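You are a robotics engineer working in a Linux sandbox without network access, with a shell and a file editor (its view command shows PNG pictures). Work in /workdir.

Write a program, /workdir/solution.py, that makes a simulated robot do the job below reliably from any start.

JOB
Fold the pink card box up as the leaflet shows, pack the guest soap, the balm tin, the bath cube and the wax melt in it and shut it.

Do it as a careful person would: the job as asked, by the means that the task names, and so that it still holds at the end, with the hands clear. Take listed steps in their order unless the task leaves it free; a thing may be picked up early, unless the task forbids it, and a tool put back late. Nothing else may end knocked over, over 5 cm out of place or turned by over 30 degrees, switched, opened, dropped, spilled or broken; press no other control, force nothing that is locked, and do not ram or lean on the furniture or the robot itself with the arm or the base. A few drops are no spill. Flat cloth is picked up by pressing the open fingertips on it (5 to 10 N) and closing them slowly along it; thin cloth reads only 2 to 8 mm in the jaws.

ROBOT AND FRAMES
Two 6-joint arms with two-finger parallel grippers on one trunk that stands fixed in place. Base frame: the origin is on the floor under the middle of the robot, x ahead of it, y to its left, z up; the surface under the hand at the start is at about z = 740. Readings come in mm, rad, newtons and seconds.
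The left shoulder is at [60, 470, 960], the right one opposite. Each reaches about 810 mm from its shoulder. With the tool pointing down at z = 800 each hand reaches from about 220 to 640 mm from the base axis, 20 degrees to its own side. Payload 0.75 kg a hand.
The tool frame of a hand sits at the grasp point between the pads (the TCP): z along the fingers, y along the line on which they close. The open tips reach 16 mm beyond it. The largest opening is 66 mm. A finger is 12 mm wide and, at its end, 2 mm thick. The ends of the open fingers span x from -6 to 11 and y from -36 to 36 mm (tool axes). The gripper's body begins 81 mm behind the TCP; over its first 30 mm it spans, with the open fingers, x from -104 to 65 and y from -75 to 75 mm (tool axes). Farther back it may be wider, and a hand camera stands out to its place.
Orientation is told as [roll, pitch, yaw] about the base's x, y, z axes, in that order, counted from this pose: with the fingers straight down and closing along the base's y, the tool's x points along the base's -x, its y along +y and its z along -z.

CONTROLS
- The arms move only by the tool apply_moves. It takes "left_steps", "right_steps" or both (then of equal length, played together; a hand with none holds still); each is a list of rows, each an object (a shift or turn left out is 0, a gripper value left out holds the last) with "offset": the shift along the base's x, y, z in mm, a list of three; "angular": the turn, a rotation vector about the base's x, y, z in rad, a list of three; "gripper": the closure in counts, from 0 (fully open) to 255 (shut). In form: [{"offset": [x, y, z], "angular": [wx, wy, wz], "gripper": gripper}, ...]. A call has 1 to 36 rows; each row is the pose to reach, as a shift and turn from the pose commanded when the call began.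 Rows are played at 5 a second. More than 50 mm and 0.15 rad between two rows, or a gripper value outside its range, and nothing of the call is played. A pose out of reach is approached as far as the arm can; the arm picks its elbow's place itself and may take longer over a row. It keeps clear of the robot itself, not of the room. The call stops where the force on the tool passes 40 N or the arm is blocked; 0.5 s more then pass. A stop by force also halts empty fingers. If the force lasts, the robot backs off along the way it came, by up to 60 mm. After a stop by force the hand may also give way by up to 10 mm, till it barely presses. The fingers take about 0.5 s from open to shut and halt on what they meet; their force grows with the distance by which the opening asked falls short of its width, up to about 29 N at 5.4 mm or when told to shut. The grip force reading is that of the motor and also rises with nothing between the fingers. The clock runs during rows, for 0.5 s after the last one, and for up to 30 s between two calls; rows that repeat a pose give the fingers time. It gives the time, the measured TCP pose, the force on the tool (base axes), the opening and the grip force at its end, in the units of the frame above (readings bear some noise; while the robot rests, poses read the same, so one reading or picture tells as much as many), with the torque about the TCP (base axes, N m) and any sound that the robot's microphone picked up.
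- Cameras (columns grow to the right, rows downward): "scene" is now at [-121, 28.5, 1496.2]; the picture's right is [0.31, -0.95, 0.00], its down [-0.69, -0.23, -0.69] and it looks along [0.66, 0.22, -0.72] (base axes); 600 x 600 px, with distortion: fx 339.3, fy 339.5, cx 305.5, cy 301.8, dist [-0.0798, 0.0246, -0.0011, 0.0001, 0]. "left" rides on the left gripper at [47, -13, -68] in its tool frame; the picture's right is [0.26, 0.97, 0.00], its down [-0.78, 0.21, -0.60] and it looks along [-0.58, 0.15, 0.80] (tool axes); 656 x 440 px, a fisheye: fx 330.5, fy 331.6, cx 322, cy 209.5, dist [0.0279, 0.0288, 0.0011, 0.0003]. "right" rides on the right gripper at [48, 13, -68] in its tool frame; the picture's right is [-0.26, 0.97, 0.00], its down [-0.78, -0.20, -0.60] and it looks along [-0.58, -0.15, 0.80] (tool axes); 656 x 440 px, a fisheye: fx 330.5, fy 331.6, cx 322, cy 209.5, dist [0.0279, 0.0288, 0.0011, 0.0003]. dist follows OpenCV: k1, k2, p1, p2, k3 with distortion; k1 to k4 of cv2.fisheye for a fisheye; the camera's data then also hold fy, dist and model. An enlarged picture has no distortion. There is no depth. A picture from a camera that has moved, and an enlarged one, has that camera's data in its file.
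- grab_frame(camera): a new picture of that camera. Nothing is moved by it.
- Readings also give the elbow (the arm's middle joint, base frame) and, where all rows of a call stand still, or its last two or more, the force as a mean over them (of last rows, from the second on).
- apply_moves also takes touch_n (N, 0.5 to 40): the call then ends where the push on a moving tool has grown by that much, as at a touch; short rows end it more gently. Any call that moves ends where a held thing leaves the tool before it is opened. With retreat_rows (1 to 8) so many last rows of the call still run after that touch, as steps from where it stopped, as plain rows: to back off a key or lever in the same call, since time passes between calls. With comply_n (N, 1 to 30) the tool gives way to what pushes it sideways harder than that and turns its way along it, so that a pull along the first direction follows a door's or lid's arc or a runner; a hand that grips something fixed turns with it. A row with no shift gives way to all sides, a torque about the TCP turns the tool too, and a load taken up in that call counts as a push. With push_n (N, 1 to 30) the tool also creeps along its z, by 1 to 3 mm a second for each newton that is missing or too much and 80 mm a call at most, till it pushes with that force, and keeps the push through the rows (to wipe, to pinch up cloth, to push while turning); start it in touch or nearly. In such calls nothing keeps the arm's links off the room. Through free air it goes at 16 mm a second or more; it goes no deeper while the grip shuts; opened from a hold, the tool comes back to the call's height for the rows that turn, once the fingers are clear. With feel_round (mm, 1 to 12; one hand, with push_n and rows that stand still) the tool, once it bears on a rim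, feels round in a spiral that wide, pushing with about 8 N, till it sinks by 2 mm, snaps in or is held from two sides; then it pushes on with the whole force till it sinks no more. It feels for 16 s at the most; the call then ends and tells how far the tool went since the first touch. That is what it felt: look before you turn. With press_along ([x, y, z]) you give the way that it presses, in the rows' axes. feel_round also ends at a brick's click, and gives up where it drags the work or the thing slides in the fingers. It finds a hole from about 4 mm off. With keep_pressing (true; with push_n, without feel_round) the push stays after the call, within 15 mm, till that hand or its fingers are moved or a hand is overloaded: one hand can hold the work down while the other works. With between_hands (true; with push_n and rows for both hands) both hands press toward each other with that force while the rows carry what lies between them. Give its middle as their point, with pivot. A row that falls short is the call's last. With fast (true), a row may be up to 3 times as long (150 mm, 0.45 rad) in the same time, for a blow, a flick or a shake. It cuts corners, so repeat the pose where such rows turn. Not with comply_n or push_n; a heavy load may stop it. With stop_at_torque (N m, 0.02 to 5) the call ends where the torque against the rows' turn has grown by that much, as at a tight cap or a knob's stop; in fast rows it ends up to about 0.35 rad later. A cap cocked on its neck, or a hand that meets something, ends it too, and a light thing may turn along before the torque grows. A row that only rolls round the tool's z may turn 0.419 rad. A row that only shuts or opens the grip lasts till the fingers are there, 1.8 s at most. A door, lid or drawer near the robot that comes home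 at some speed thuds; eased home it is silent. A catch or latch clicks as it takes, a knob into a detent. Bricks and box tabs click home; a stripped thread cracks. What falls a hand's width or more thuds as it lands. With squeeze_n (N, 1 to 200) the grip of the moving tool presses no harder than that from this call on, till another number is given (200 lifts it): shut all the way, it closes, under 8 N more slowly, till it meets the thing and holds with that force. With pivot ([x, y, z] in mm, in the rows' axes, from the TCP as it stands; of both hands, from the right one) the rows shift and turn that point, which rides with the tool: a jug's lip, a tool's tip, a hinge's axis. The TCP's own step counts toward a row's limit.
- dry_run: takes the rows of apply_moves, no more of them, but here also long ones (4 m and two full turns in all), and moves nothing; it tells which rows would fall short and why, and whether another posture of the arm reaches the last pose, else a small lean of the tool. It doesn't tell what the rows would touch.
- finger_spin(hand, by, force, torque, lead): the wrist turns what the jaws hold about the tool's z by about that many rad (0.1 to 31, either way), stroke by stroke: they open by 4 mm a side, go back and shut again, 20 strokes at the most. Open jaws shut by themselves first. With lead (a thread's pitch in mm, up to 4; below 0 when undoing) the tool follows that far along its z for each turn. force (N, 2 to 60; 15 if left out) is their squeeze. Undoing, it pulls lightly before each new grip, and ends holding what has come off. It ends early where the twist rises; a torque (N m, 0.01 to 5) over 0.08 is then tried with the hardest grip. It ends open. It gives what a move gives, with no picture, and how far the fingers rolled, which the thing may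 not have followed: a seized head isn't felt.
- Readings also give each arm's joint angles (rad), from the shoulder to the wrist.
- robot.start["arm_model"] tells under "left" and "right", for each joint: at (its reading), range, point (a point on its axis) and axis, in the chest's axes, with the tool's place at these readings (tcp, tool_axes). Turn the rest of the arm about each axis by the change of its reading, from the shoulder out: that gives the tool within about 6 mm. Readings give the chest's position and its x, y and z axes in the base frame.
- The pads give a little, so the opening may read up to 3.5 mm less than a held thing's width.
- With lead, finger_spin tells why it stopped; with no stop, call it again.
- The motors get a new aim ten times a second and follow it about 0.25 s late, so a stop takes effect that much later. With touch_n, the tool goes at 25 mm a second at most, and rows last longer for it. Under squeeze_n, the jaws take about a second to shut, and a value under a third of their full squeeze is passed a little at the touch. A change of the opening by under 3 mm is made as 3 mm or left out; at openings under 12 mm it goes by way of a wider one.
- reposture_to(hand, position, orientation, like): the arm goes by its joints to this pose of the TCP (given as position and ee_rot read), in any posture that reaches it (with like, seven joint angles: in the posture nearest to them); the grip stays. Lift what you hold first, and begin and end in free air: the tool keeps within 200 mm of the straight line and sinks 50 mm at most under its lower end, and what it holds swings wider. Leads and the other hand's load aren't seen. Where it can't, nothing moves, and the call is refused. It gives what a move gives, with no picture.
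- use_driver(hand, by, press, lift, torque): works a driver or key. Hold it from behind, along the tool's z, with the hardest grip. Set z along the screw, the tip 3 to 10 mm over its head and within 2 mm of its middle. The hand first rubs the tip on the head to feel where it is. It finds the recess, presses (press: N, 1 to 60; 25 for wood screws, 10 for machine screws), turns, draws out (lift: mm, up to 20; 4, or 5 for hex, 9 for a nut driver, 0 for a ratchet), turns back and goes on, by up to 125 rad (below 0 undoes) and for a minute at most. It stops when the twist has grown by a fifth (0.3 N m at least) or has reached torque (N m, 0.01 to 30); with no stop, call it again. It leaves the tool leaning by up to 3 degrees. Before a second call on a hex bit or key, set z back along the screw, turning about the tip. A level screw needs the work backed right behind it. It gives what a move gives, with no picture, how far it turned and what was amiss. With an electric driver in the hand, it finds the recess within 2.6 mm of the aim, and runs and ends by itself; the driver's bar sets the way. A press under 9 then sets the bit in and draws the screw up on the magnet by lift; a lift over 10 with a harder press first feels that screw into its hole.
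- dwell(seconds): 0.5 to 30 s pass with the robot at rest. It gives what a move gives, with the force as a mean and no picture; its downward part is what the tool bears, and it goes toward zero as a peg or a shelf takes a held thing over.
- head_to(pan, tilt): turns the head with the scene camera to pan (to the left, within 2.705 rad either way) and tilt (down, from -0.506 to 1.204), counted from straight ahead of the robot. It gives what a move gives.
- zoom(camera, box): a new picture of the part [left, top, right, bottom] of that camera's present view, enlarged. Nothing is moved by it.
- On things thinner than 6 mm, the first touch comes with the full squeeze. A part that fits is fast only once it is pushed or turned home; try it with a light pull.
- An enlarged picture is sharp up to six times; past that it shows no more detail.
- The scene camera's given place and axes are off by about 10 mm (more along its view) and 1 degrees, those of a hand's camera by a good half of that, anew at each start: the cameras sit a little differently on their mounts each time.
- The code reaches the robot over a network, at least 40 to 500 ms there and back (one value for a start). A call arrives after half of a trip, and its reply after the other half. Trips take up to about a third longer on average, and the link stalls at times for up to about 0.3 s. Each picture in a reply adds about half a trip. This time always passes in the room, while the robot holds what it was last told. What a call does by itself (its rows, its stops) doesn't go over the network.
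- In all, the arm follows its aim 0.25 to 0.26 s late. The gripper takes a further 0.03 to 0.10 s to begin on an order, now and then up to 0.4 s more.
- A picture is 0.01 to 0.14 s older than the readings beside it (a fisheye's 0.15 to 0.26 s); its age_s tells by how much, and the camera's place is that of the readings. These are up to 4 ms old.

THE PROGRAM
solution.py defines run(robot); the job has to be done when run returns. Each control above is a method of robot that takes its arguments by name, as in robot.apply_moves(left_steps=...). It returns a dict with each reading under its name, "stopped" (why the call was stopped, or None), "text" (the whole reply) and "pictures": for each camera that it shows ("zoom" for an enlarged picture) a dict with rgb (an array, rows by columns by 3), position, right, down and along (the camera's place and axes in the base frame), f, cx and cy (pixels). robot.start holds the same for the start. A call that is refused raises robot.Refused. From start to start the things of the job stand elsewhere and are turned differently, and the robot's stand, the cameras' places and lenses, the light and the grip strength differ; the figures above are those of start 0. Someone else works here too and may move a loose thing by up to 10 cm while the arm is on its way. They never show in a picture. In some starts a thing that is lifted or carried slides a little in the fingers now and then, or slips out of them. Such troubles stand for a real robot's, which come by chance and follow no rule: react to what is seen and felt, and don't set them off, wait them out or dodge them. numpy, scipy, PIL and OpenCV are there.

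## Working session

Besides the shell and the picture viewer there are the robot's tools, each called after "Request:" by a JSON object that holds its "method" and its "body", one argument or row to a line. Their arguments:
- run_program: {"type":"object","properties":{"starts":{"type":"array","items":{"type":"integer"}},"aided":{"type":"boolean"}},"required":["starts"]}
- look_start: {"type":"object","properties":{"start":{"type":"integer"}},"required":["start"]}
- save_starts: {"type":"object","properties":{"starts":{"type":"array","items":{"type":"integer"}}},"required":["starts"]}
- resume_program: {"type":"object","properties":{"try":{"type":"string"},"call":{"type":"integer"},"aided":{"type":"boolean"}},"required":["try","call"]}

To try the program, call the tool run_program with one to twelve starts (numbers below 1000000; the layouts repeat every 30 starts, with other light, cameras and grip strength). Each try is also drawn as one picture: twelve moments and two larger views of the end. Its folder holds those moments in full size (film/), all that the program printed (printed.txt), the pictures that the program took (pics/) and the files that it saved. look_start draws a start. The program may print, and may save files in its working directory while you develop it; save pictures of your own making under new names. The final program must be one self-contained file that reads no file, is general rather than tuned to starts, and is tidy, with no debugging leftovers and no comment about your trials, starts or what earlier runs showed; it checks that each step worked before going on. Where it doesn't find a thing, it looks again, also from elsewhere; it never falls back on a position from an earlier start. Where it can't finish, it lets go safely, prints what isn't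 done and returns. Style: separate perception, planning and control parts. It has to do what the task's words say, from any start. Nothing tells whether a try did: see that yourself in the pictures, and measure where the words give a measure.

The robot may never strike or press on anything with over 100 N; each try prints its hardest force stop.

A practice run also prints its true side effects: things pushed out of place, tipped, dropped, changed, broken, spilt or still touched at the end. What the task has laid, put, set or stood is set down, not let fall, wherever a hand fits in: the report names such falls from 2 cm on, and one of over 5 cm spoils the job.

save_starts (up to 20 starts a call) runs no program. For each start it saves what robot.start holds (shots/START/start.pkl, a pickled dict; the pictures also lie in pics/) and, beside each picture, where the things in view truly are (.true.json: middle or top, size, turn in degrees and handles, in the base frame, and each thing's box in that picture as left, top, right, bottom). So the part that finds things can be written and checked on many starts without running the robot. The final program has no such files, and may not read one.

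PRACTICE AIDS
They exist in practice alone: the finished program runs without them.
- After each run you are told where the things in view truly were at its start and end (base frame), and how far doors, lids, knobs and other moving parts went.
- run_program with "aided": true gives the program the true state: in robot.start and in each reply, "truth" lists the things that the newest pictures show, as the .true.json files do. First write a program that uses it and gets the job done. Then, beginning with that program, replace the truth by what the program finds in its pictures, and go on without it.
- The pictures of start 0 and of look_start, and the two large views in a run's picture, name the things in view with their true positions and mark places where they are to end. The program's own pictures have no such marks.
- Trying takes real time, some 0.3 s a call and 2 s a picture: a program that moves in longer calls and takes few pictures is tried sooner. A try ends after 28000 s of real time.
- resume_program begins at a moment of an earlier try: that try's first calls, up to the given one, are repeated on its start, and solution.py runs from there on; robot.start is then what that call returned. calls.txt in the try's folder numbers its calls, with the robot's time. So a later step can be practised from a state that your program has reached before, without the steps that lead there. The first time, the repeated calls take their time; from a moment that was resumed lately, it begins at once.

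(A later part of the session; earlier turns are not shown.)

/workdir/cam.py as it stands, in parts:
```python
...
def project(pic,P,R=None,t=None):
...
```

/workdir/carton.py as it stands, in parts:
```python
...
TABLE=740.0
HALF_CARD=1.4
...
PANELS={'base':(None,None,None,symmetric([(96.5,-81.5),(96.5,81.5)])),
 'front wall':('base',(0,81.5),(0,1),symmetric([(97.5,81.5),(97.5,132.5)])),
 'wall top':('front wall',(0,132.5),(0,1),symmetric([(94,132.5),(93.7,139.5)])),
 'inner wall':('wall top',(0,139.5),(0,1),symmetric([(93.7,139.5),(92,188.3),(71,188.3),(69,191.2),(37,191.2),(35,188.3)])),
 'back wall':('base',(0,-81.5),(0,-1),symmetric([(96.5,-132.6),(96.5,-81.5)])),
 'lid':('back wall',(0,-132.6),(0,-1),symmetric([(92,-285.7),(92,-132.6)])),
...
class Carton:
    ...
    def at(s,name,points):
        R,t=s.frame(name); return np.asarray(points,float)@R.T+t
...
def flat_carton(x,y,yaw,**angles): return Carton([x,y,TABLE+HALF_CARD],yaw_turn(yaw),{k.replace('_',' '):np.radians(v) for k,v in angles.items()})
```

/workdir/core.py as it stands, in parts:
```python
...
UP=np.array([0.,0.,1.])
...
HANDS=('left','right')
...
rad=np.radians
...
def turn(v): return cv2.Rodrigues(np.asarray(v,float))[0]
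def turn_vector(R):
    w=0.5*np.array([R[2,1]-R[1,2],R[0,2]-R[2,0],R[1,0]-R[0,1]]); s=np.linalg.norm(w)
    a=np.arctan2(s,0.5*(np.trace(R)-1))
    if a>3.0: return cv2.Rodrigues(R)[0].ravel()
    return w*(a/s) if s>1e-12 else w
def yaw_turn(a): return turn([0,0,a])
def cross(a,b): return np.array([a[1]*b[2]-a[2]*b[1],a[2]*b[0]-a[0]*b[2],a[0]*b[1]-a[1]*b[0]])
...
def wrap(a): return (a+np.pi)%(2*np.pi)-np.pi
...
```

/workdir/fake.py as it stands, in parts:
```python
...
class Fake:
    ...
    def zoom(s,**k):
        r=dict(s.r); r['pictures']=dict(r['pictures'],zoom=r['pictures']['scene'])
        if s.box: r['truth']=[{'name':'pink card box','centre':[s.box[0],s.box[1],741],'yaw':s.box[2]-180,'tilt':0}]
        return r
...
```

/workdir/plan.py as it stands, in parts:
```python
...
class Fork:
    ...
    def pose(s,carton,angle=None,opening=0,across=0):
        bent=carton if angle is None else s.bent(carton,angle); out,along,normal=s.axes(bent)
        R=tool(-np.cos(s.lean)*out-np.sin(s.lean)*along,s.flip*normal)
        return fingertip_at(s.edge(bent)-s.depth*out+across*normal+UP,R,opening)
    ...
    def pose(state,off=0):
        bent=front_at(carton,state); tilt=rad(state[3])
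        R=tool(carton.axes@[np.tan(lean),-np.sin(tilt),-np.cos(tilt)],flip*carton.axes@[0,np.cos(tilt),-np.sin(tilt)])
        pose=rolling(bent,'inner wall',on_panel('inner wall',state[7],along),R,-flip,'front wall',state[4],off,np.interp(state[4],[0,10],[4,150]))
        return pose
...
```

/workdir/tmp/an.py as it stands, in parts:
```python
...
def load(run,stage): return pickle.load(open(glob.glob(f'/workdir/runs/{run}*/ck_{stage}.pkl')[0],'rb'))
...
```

View /workdir/tmp/a.png

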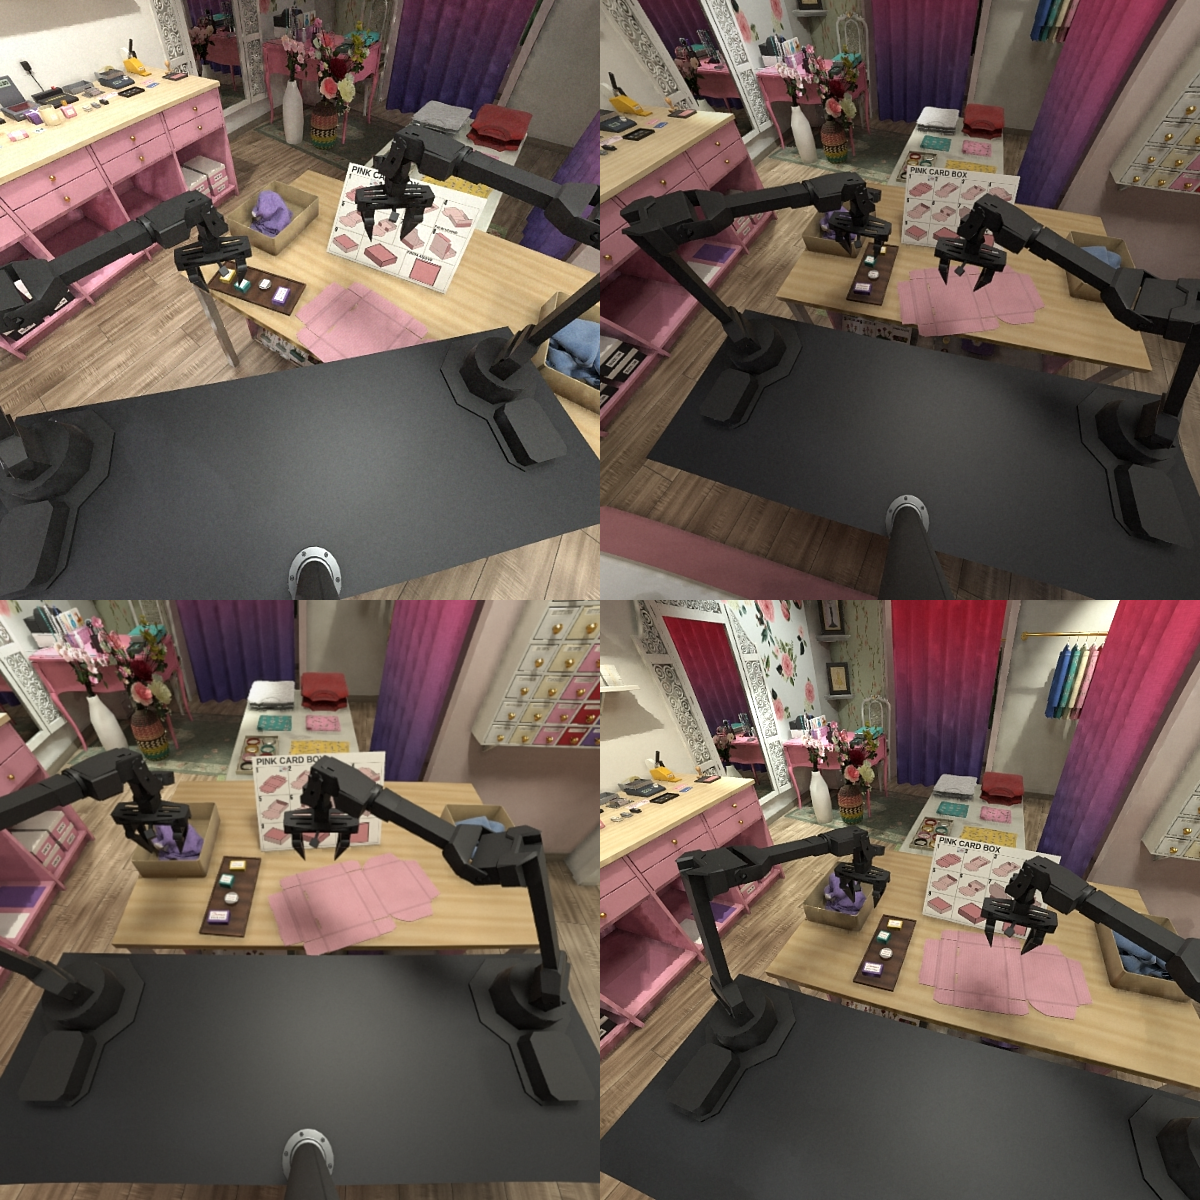

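```bash
cd /workdir; for r in 036 038 043 049 053 054; do echo $r $(ls runs/${r}_start0/pics/*zoom.png | wc -l) $(ls runs/${r}_start0/pics/*zoom.png | head -1); done; python3 - <<'E'
from PIL import Image
import glob,numpy as np
fs=[sorted(glob.glob(f'runs/{r}_start0/pics/*zoom.png'))[i] for r,i in (('043',5),('043',-12),('043',-1),('053',3))]
W=Image.new('RGB',(1600,800))
for i,f in enumerate(fs):
    m=Image.open(f).convert('RGB').crop((80,90,480,490)); W.paste(m,(400*i,0))
    a=np.array(m).astype(float); L=(a[...,0]+a[...,2]-2*a[...,1])/(a.sum(2)+30)
    W.paste(Image.fromarray(np.clip(100+L*700,0,255).astype(np.uint8)),(400*i,400))
W.save('tmp/a.png')
E
```

```text
036 17 runs/036_start0/pics/040_zoom.png
038 17 runs/038_start0/pics/152_zoom.png
043 38 runs/043_start0/pics/072_zoom.png
049 10 runs/049_start0/pics/219_zoom.png
053 23 runs/053_start0/pics/219_zoom.png
054 22 runs/054_start0/pics/219_zoom.png
```

View /workdir/tmp/a.png

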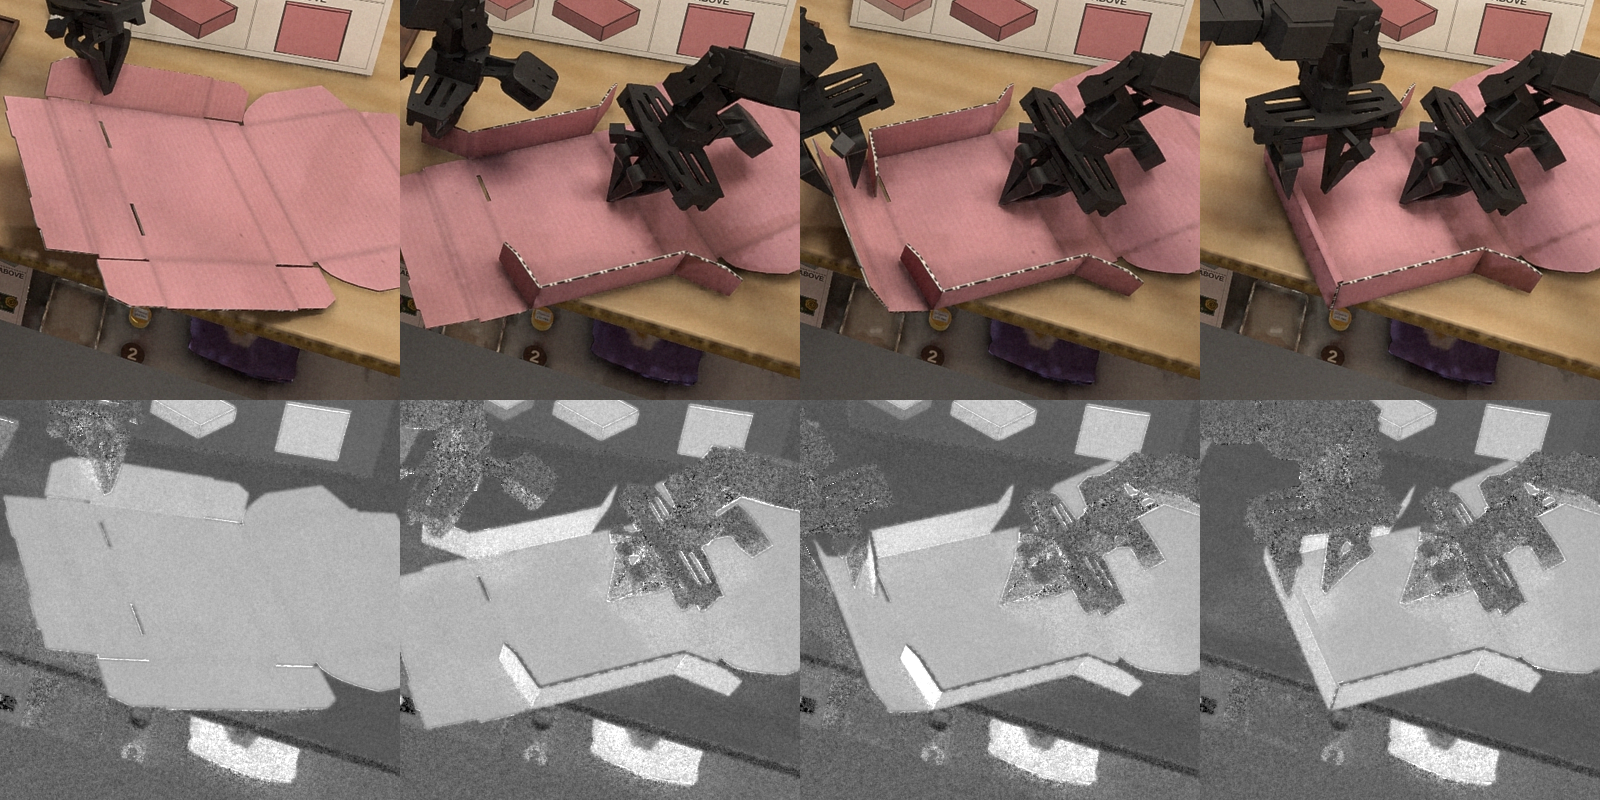

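```bash
cd /workdir; which black autopep8 yapf ruff pyflakes pycodestyle; cat > tmp/c1.py <<'E'
import sys; sys.path.insert(0,'/workdir')
import pickle,json
from carton import *; from cam import project
np.set_printoptions(suppress=True,precision=2,linewidth=200)
for n in range(0,30,2):
    s=pickle.load(open(f'/workdir/shots/{n}/start.pkl','rb')); T={t['name']:t for t in (lambda d:d if isinstance(d,list) else d.get('things',d))(json.load(open(f'/workdir/shots/{n}/pics/000_scene.true.json')))}
    b=T['pink card box']; c=flat_carton(*b['centre'][:2],rad(b['yaw']+180)); out=[]
    for cam in ('scene','right'):
        p=s['pictures'][cam]
        for pts in ([(x,y,0) for x in range(-60,61,20) for y in range(-100,150,20)],[(x,y,0) for x in (190,200,210) for y in range(-200,150,20)]+[(x,-370,0) for x in range(-60,60,10)]):
            uv=project(p,c.at('base',pts)).astype(int); H,W=p['rgb'].shape[:2]; ok=(uv[:,0]>0)&(uv[:,0]<W)&(uv[:,1]>0)&(uv[:,1]<H)
            v=p['rgb'][uv[ok,1],uv[ok,0]].astype(float); v=v[(v.max(1)>90)&(v[:,0]>v[:,2]+25)]
            m=np.median(v,0) if len(v) else np.zeros(3); out.append('%3d %3d %3d %5.2f'%(*m,(m[0]+m[2]-2*m[1])/(m.sum()+30)))
    g=s['pictures']['scene']['rgb']; d=g.max(2); print(n,' | '.join(out), 'dark',np.percentile(d[(np.ptp(g.astype(int),axis=2)<12)&(d<130)],[50,90,99]))
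E
python3 tmp/c1.py
```

```text
0 222 158 156  0.11 | 186 157 119 -0.02 | 244 177 171  0.10 | 212 183 155  0.00 dark [62. 90. 97.]
2 218 167 169  0.09 | 208 183 134 -0.04 | 210 150 145  0.10 | 193 159 111 -0.03 dark [ 61.  89. 109.]
4 186 134 135  0.11 | 175 145 104 -0.02 | 228 166 165  0.10 | 204 177 131 -0.03 dark [52. 75. 88.]
6 192 139 137  0.10 | 194 163 115 -0.03 | 177 132 133  0.10 | 167 143 101 -0.04 dark [57. 87. 97.]
8 209 156 157  0.10 | 231 202 151 -0.03 | 218 163 169  0.11 | 254 235 178 -0.05 dark [ 78. 106. 119.]
10 222 165 163  0.09 | 188 160 114 -0.04 | 224 163 159  0.10 | 215 178 126 -0.03 dark [ 64.  89. 100.]
12 233 180 180  0.09 | 226 200 146 -0.05 | 212 160 160  0.09 | 221 193 141 -0.04 dark [ 72. 101. 115.]
14 206 149 147  0.10 | 199 168 119 -0.03 | 194 140 135  0.10 | 195 164 113 -0.04 dark [ 62.  89. 101.]
16 222 164 160  0.09 | 192 172 125 -0.05 | 240 175 169  0.10 | 200 169 125 -0.02 dark [ 62.  90. 102.]
18 237 172 167  0.10 | 219 183 131 -0.03 | 255 230 223  0.02 | 255 253 189 -0.09 dark [ 61.  92. 107.]
20 253 198 194  0.08 | 238 204 146 -0.04 | 252 226 221  0.03 | 251 237 181 -0.06 dark [ 72. 107. 127.]
22 168 123 125  0.11 | 145 125  91 -0.04 | 200 146 149  0.11 | 162 108 103  0.12 dark [45. 69. 82.]
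24 238 183 191  0.10 | 227 199 151 -0.03 | 197 146 150  0.11 | 206 180 137 -0.03 dark [ 70. 107. 124.]
26 238 175 165  0.09 | 221 186 127 -0.04 | 235 183 169  0.06 | 229 194 134 -0.04 dark [56. 79. 90.]
28 202 154 156  0.09 | 190 165 121 -0.04 | 204 152 153  0.10 | 171 146 107 -0.03 dark [ 63.  93. 107.]which: no black in (/usr/local/sbin:/usr/local/bin:/usr/sbin:/usr/bin:/sbin:/bin)
which: no autopep8 in (/usr/local/sbin:/usr/local/bin:/usr/sbin:/usr/bin:/sbin:/bin)
which: no yapf in (/usr/local/sbin:/usr/local/bin:/usr/sbin:/usr/bin:/sbin:/bin)
which: no ruff in (/usr/local/sbin:/usr/local/bin:/usr/sbin:/usr/bin:/sbin:/bin)
which: no pyflakes in (/usr/local/sbin:/usr/local/bin:/usr/sbin:/usr/bin:/sbin:/bin)
which: no pycodestyle in (/usr/local/sbin:/usr/local/bin:/usr/sbin:/usr/bin:/sbin:/bin)
```

```bash
cd /workdir; cat > vision.py <<'E'
from carton import *
from scipy.optimize import least_squares
from scipy.ndimage import map_coordinates,gaussian_filter1d
def blurred(image,sigma): return cv2.GaussianBlur(image.astype(np.float32),(0,0),sigma)
def sample(image,pixels,outside=0):
    """Image values at (column, row) places."""
    flat=np.nan_to_num(pixels).reshape(-1,2)
    return map_coordinates(image,flat.T[::-1],order=1,cval=outside).reshape(pixels.shape[:-1])
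class View:
    """A picture, the place of its camera, and what its colours tell."""
    def __init__(s,picture,pose=None):
        s.picture=picture
        s.axes,s.position=pose or (np.array([picture[k] for k in ('right','down','along')]).T,np.array(picture['position']))
        s.rgb=blurred(picture['rgb'],0.8); red,green,blue=cv2.split(s.rgb); s.white=np.percentile(red,90)
        s.pink=(red+blue-2*green)/(red+green+blue+30)
        dark=(red<0.28*s.white)|((red<0.5*s.white)&(red-blue<0.1*s.white))
        dark=cv2.morphologyEx(dark.astype(np.uint8),cv2.MORPH_OPEN,np.ones((5,5)))
        s.clear=1-cv2.dilate(dark,np.ones((7,7))).astype(np.float32)
        s.card=np.where(blue>red,-1,np.clip((s.pink-0.035)/0.03,-1,1))*s.clear
    def project(s,points,pose=None):
        axes,position=pose or (s.axes,s.position); picture=s.picture; k=picture.get('dist')
        x,y,z=np.moveaxis((np.asarray(points,float)-position)@axes,-1,0)
        if picture.get('model')=='fisheye':
            radius=np.hypot(x,y)+1e-9; angle=np.arctan2(radius,z)
            scale=angle*np.polyval([*k[::-1],1],angle**2)/radius
        else:
            scale=1/np.maximum(z,1)
            if k is not None: scale=scale*np.polyval([k[1],k[0],1],np.minimum((x*x+y*y)*scale**2,3))
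        return np.stack([picture['f']*x*scale+picture['cx'],picture.get('fy',picture['f'])*y*scale+picture['cy']],-1)
    def from_above(s,image,xs,ys,z=TABLE):
        """The image as it falls on a level plane, with x down the rows and y along the columns."""
        return sample(image,s.project(np.stack(np.meshgrid(xs,ys,[z],indexing='ij'),-1)[:,:,0])).astype(np.float32)
HALF_OUTLINE=[[(0,188.3),(35,188.3),(37,191.2),(69,191.2),(71,188.3),(92,188.3),(94,132.5),(97.5,132.5),(97.5,82)],
 [(99.5,80),(99.5,138),(136.5,138),(146,118.5),(146,78.2),(147.7,78.2),(147.7,-78.2),(146,-78.2),(146,-116),(136,-136),(99.5,-136),(99.5,-80)],
 [(96.5,-82),(96.5,-132.6),(92,-132.6)],
 [(93,-139),(102,-141.5),(112,-149),(123,-163),(135.5,-186),(135.5,-262),(92,-278),(92,-285.7),(87,-285.7),(76.5,-327.6),(0,-327.6)],
 [(35,73),(72,73),(72,77.3),(35,77.3),(35,73)]]
def along_lines(corners,gap):
    """Points on a polyline, each with the line's direction."""
    points,ways=[],[]
    for a,b in zip(np.array(corners,float),np.array(corners[1:],float)):
        length=np.linalg.norm(b-a); count=int(length/gap)
        points+=[[*(a+(b-a)*(i+0.5)/count),0] for i in range(count)]; ways+=[[*(b-a)/length,0]]*count
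    return np.reshape(points,(-1,3)),np.reshape(ways,(-1,3))
def blank_outline(blank):
    """Points on the rim of the flat blank's upper face, and the outward direction at each."""
    points,ways=(np.vstack(part) for part in zip(*[along_lines(line,4.3) for line in HALF_OUTLINE]))
    points,outward=(np.vstack([v,v*[-1,1,1]]) for v in (points,np.cross(UP,ways)))
    return blank.at('base',points+HALF_CARD*UP),outward@blank.axes.T
def find_blank(view,centre,reach,yaws,cell=4.):
    """The flat blank that best matches the pink of the view, and how well it does (up to 1)."""
    half=int(350/cell); span=np.arange(-half-int(reach/cell),half+int(reach/cell)+1)*cell
    xs,ys=centre[0]+span,centre[1]+span
    pink=np.clip(view.pink,-0.1,0.1); table=np.percentile(view.from_above(pink-(view.clear-1),xs,ys)[half:-half,half:-half],10)
    image=view.from_above(blurred(np.clip((view.pink-min(max(table,-0.08),-0.03)-0.065)/0.04,-1,1)*view.clear,0.7),xs,ys,TABLE+2*HALF_CARD)
    best=(-np.inf,None)
    for yaw in yaws:
        shape=np.zeros((2*half+1,)*2,np.uint8)
        for *_,outline in PANELS.values():
            cv2.fillPoly(shape,[np.int32(((np.array(outline)@yaw_turn(yaw)[:2,:2].T)[:,::-1]/cell+half)*16)],1,shift=4)
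        template=2*shape.astype(np.float32)-cv2.dilate(shape,np.ones((7,7)))
        _,score,_,(column,row)=cv2.minMaxLoc(cv2.matchTemplate(image,template,cv2.TM_CCORR))
        if score/np.abs(template).sum()>best[0]: best=(score/np.abs(template).sum(),flat_carton(xs[row+half],ys[column+half],yaw))
    return best[::-1]
def find_edges(view,pose,points,outward,reach):
    """Where the pink ends near each projected point: pixels, their normals, and which were found."""
    pixels=view.project(points,pose); along=view.project(points+0.5*np.cross(outward,UP),pose)-pixels
    along/=np.linalg.norm(along,axis=1)[:,None]; normals=along[:,::-1]*[-1,1]
    normals*=np.sign(((view.project(points+0.5*outward,pose)-pixels)*normals).sum(1))[:,None]
    offsets=np.arange(-reach-2,reach+2.01,0.5); line=pixels[:,None]+normals[:,None]*offsets[:,None]
    colour=view.rgb@np.float32([1,-2,1])
    drop=-gaussian_filter1d(sum(sample(colour,line+k*along[:,None]) for k in (-1.5,0,1.5))/3,1.5,axis=1,order=1)*2
    peak=(drop*np.exp(-0.5*(offsets/reach)**2))[:,5:-5].argmax(1)+5
    before,top,after=(drop[np.arange(len(points)),peak+k] for k in (-1,0,1))
    found=pixels+normals*(offsets[peak]+0.5*np.clip(0.5*(before-after)/(before-2*top+after-1e-6),-1,1))[:,None]
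    usable=np.min([sample(view.clear,found+k*normals) for k in (-3,0,3)],0)>0.9
    return found,normals,usable&(top>4)
def fit_camera(view,blank,pose,reaches):
    """The camera's pose that lays the blank's rim on the picture, its weight matrix, and the points that agree."""
    points,outward=blank_outline(blank)
    for reach in reaches:
        found,normals,ok=find_edges(view,pose,points,outward,reach)
        moved=lambda x:(turn(x[:3]/100)@pose[0],pose[1]+x[3:])
        misses=lambda x:np.r_[((view.project(points[ok],moved(x))-found[ok])*normals[ok]).sum(1),x*0.01*reach]
        fit=least_squares(misses,np.zeros(6),loss='cauchy',f_scale=max(0.4,reach/6),max_nfev=15); pose=moved(fit.x)
    spread=np.linalg.inv(fit.jac.T@fit.jac)+np.diag([0.01]*3+[0.1]*3)
    return pose,np.linalg.cholesky(np.linalg.inv(spread)).T,int((np.abs(fit.fun[:-6])<1).sum()),int(ok.sum())
def sight_blank(view,blank):
    """As fit_camera, from a first guess that may be some degrees off."""
    seen,_=find_blank(view,blank.centre,60,blank.yaw()+rad(np.arange(-9,10,1.5)))
    spin=blank.axes@seen.axes.T
    return fit_camera(view,blank,(spin@view.axes,blank.centre+spin@(view.position-seen.centre)),(20,12,7,4,3,3))
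E
cat > tmp/v1.py <<'E'
import sys; sys.path.insert(0,'/workdir')
import pickle,json,time
from vision import *
np.set_printoptions(suppress=True,precision=1,linewidth=200)
for n in range(0,30):
    s=pickle.load(open(f'/workdir/shots/{n}/start.pkl','rb')); T={t['name']:t for t in (lambda d:d if isinstance(d,list) else d.get('things',d))(json.load(open(f'/workdir/shots/{n}/pics/000_scene.true.json')))}
    b=T['pink card box']; t0=time.time(); v=View(s['pictures']['scene']); c,sc=find_blank(v,(420,-60),240,rad(np.arange(-180,180,3)))
    out=f"{n} {c.centre[:2]-b['centre'][:2]} {np.degrees(wrap(c.yaw()-rad(b['yaw']+180))):.0f} {sc:.2f} t{time.time()-t0:.1f}"
    for h in HANDS:
        v=View(s['pictures'][h]); pose,W,good,tot=sight_blank(v,c); out+=f" | {good}/{tot} {np.degrees(turn_vector(pose[0]@v.axes.T))}"
    print(out)
E
python3 tmp/v1.py
```

```text
0 [19. -4.] 0 0.89 t0.6 | 87/94 [ 2.5 -1.8  4.5] | 319/358 [-1.3 -0.9  0.1]
1 [4. 2.] -1 0.67 t0.6 | 119/135 [-0.4 -1.7  1.2] | 302/311 [-2.2 -1.5 -2.9]
2 [ 2. -6.] 2 0.87 t0.6 | 71/92 [-2.  -1.3  1.7] | 348/390 [1.8 1.6 0.9]
3 [ 2. -2.] 0 0.91 t0.6 | 91/110 [-1.2 -0.7 -1.8] | 363/401 [-0.9  0.1  1.8]
4 [2. 2.] 0 0.91 t0.6 | 63/73 [ 5.8  0.1 -0.7] | 328/369 [-0.4 -3.4 -2.9]
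5 [27. -6.] 2 0.88 t0.6 | 95/118 [ 2.2 -1.3  2.1] | 357/398 [-2.8 -4.1 -0.4]
6 [ -8. -14.] 1 0.83 t0.6 | 125/131 [0.7 1.8 3.2] | 228/243 [-1.3 -1.4  0.5]
7 [20. -2.] 0 0.93 t0.6 | 108/129 [-7.8  0.9  4.3] | 287/305 [-0.  -1.1 -2.7]
8 [-9. -5.] 1 0.47 t0.6 | 75/75 [0.1 0.9 6.6] | 211/227 [-1.2 -0.8 -5.6]
9 [-22.  -9.] 0 0.77 t0.6 | 103/120 [ 1.2 -0.8  0.6] | 332/372 [2.4 0.7 1. ]
10 [-24.   5.] 1 0.80 t0.6 | 174/179 [-2.4 -0.9 -0.4] | 359/395 [-1.9 -0.8  5.5]
11 [ 24. -13.] -1 0.90 t0.6 | 75/86 [ 1.7 -2.7 -1. ] | 317/348 [-0.   2.7 -1.4]
12 [-26.  -2.] -2 0.84 t0.6 | 112/127 [-2.   1.7 -1.4] | 320/340 [-0.5 -0.2 -1.1]
13 [-18.  -2.] -1 0.74 t0.6 | 84/85 [ 6.1 -2.9 -2. ] | 295/330 [ 2.5  1.6 -5.5]
14 [5. 4.] -1 0.90 t0.6 | 107/126 [ 2.5  0.2 -2.1] | 306/329 [ 0.4 -1.3 -2.4]
15 [-15.  -3.] 0 0.86 t0.5 | 68/75 [ 0.2  0.3 -2.3] | 313/342 [ 1.5  2.  -2.7]
16 [14.  5.] 1 0.91 t0.5 | 81/99 [ 1.8  2.1 -0.5] | 353/395 [-1.4  1.9  1.1]
17 [-16.  -3.] 0 0.59 t0.4 | 124/147 [-4.  -3.8  1.4] | 307/333 [ 1.1  3.5 -3. ]
18 [23. 10.] -1 0.88 t0.4 | 66/75 [-2.4  1.2  1.7] | 84/141 [14.7  2.2  5.1]
19 [-16.   4.] -1 0.79 t0.4 | 131/148 [-1.2 -2.3 -1.5] | 314/347 [ 0.7 -1.7  0.3]
20 [-31.  14.] 0 0.84 t0.6 | 81/82 [-1.8  1.5  7. ] | 305/331 [-0.1 -0.1 -0. ]
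21 [-3.  4.] 2 0.85 t0.6 | 193/218 [-4.2  2.1  4. ] | 316/352 [-2.8  1.3  1.1]
22 [16. -4.] 1 0.91 t0.6 | 77/79 [-0.6 -3.1  0.7] | 300/334 [-2.4 -3.7  1.9]
23 [-10.  -9.] 1 0.73 t0.6 | 62/86 [-4.6 -1.1  2.1] | 337/380 [-0.2 -1.2 -0.2]
24 [ 7. -4.] 0 0.91 t0.6 | 169/197 [-0.7 -3.3 -0.8] | 299/330 [ 1.4  2.4 -5.4]
25 [-5.  6.] -2 0.64 t0.6 | 91/91 [ 1.4 -3.3  0.7] | 312/333 [ 0.8 -0.2 -4.8]
26 [ 7. -8.] 0 0.80 t0.6 | 89/92 [ 0.4 -0.   4.8] | 334/354 [3.4 1.  1.1]
27 [4. 8.] 0 0.86 t0.6 | 107/119 [ 6.2 -1.5 -4.8] | 302/322 [ 1.1  0.8 -1.7]
28 [-7. -4.] 0 0.82 t0.6 | 99/114 [ 3.1 -1.1 -5.3] | 296/326 [-1.8 -0.1  1.7]
29 [-7.  0.] -2 0.88 t0.6 | 119/132 [-0.8  3.8  1.4] | 243/264 [-1.5 -1.9 -2.2]
```

```bash
cd /workdir; ls; wc -l *.py
```

```text
__pycache__
calib.py
calib2.py
calib3.py
cam.py
carton.py
clear.py
core.py
core_old.py
dev.py
ex1.py
exp.py
fake.py
fr.py
fr2.py
hinge.py
job.py
l.sh
lib.py
mont.py
old
pics
plan.py
runs
sel.sh
shots
solution.py
start0
tmp
vision.py
   59 calib.py
   33 calib2.py
   18 calib3.py
   20 cam.py
   49 carton.py
   26 clear.py
  173 core.py
  135 core_old.py
   34 dev.py
   20 ex1.py
   30 exp.py
   32 fake.py
   17 fr.py
   13 fr2.py
   16 hinge.py
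  252 job.py
   92 lib.py
   15 mont.py
  208 plan.py
    3 solution.py
   92 vision.py
 1337 total
```

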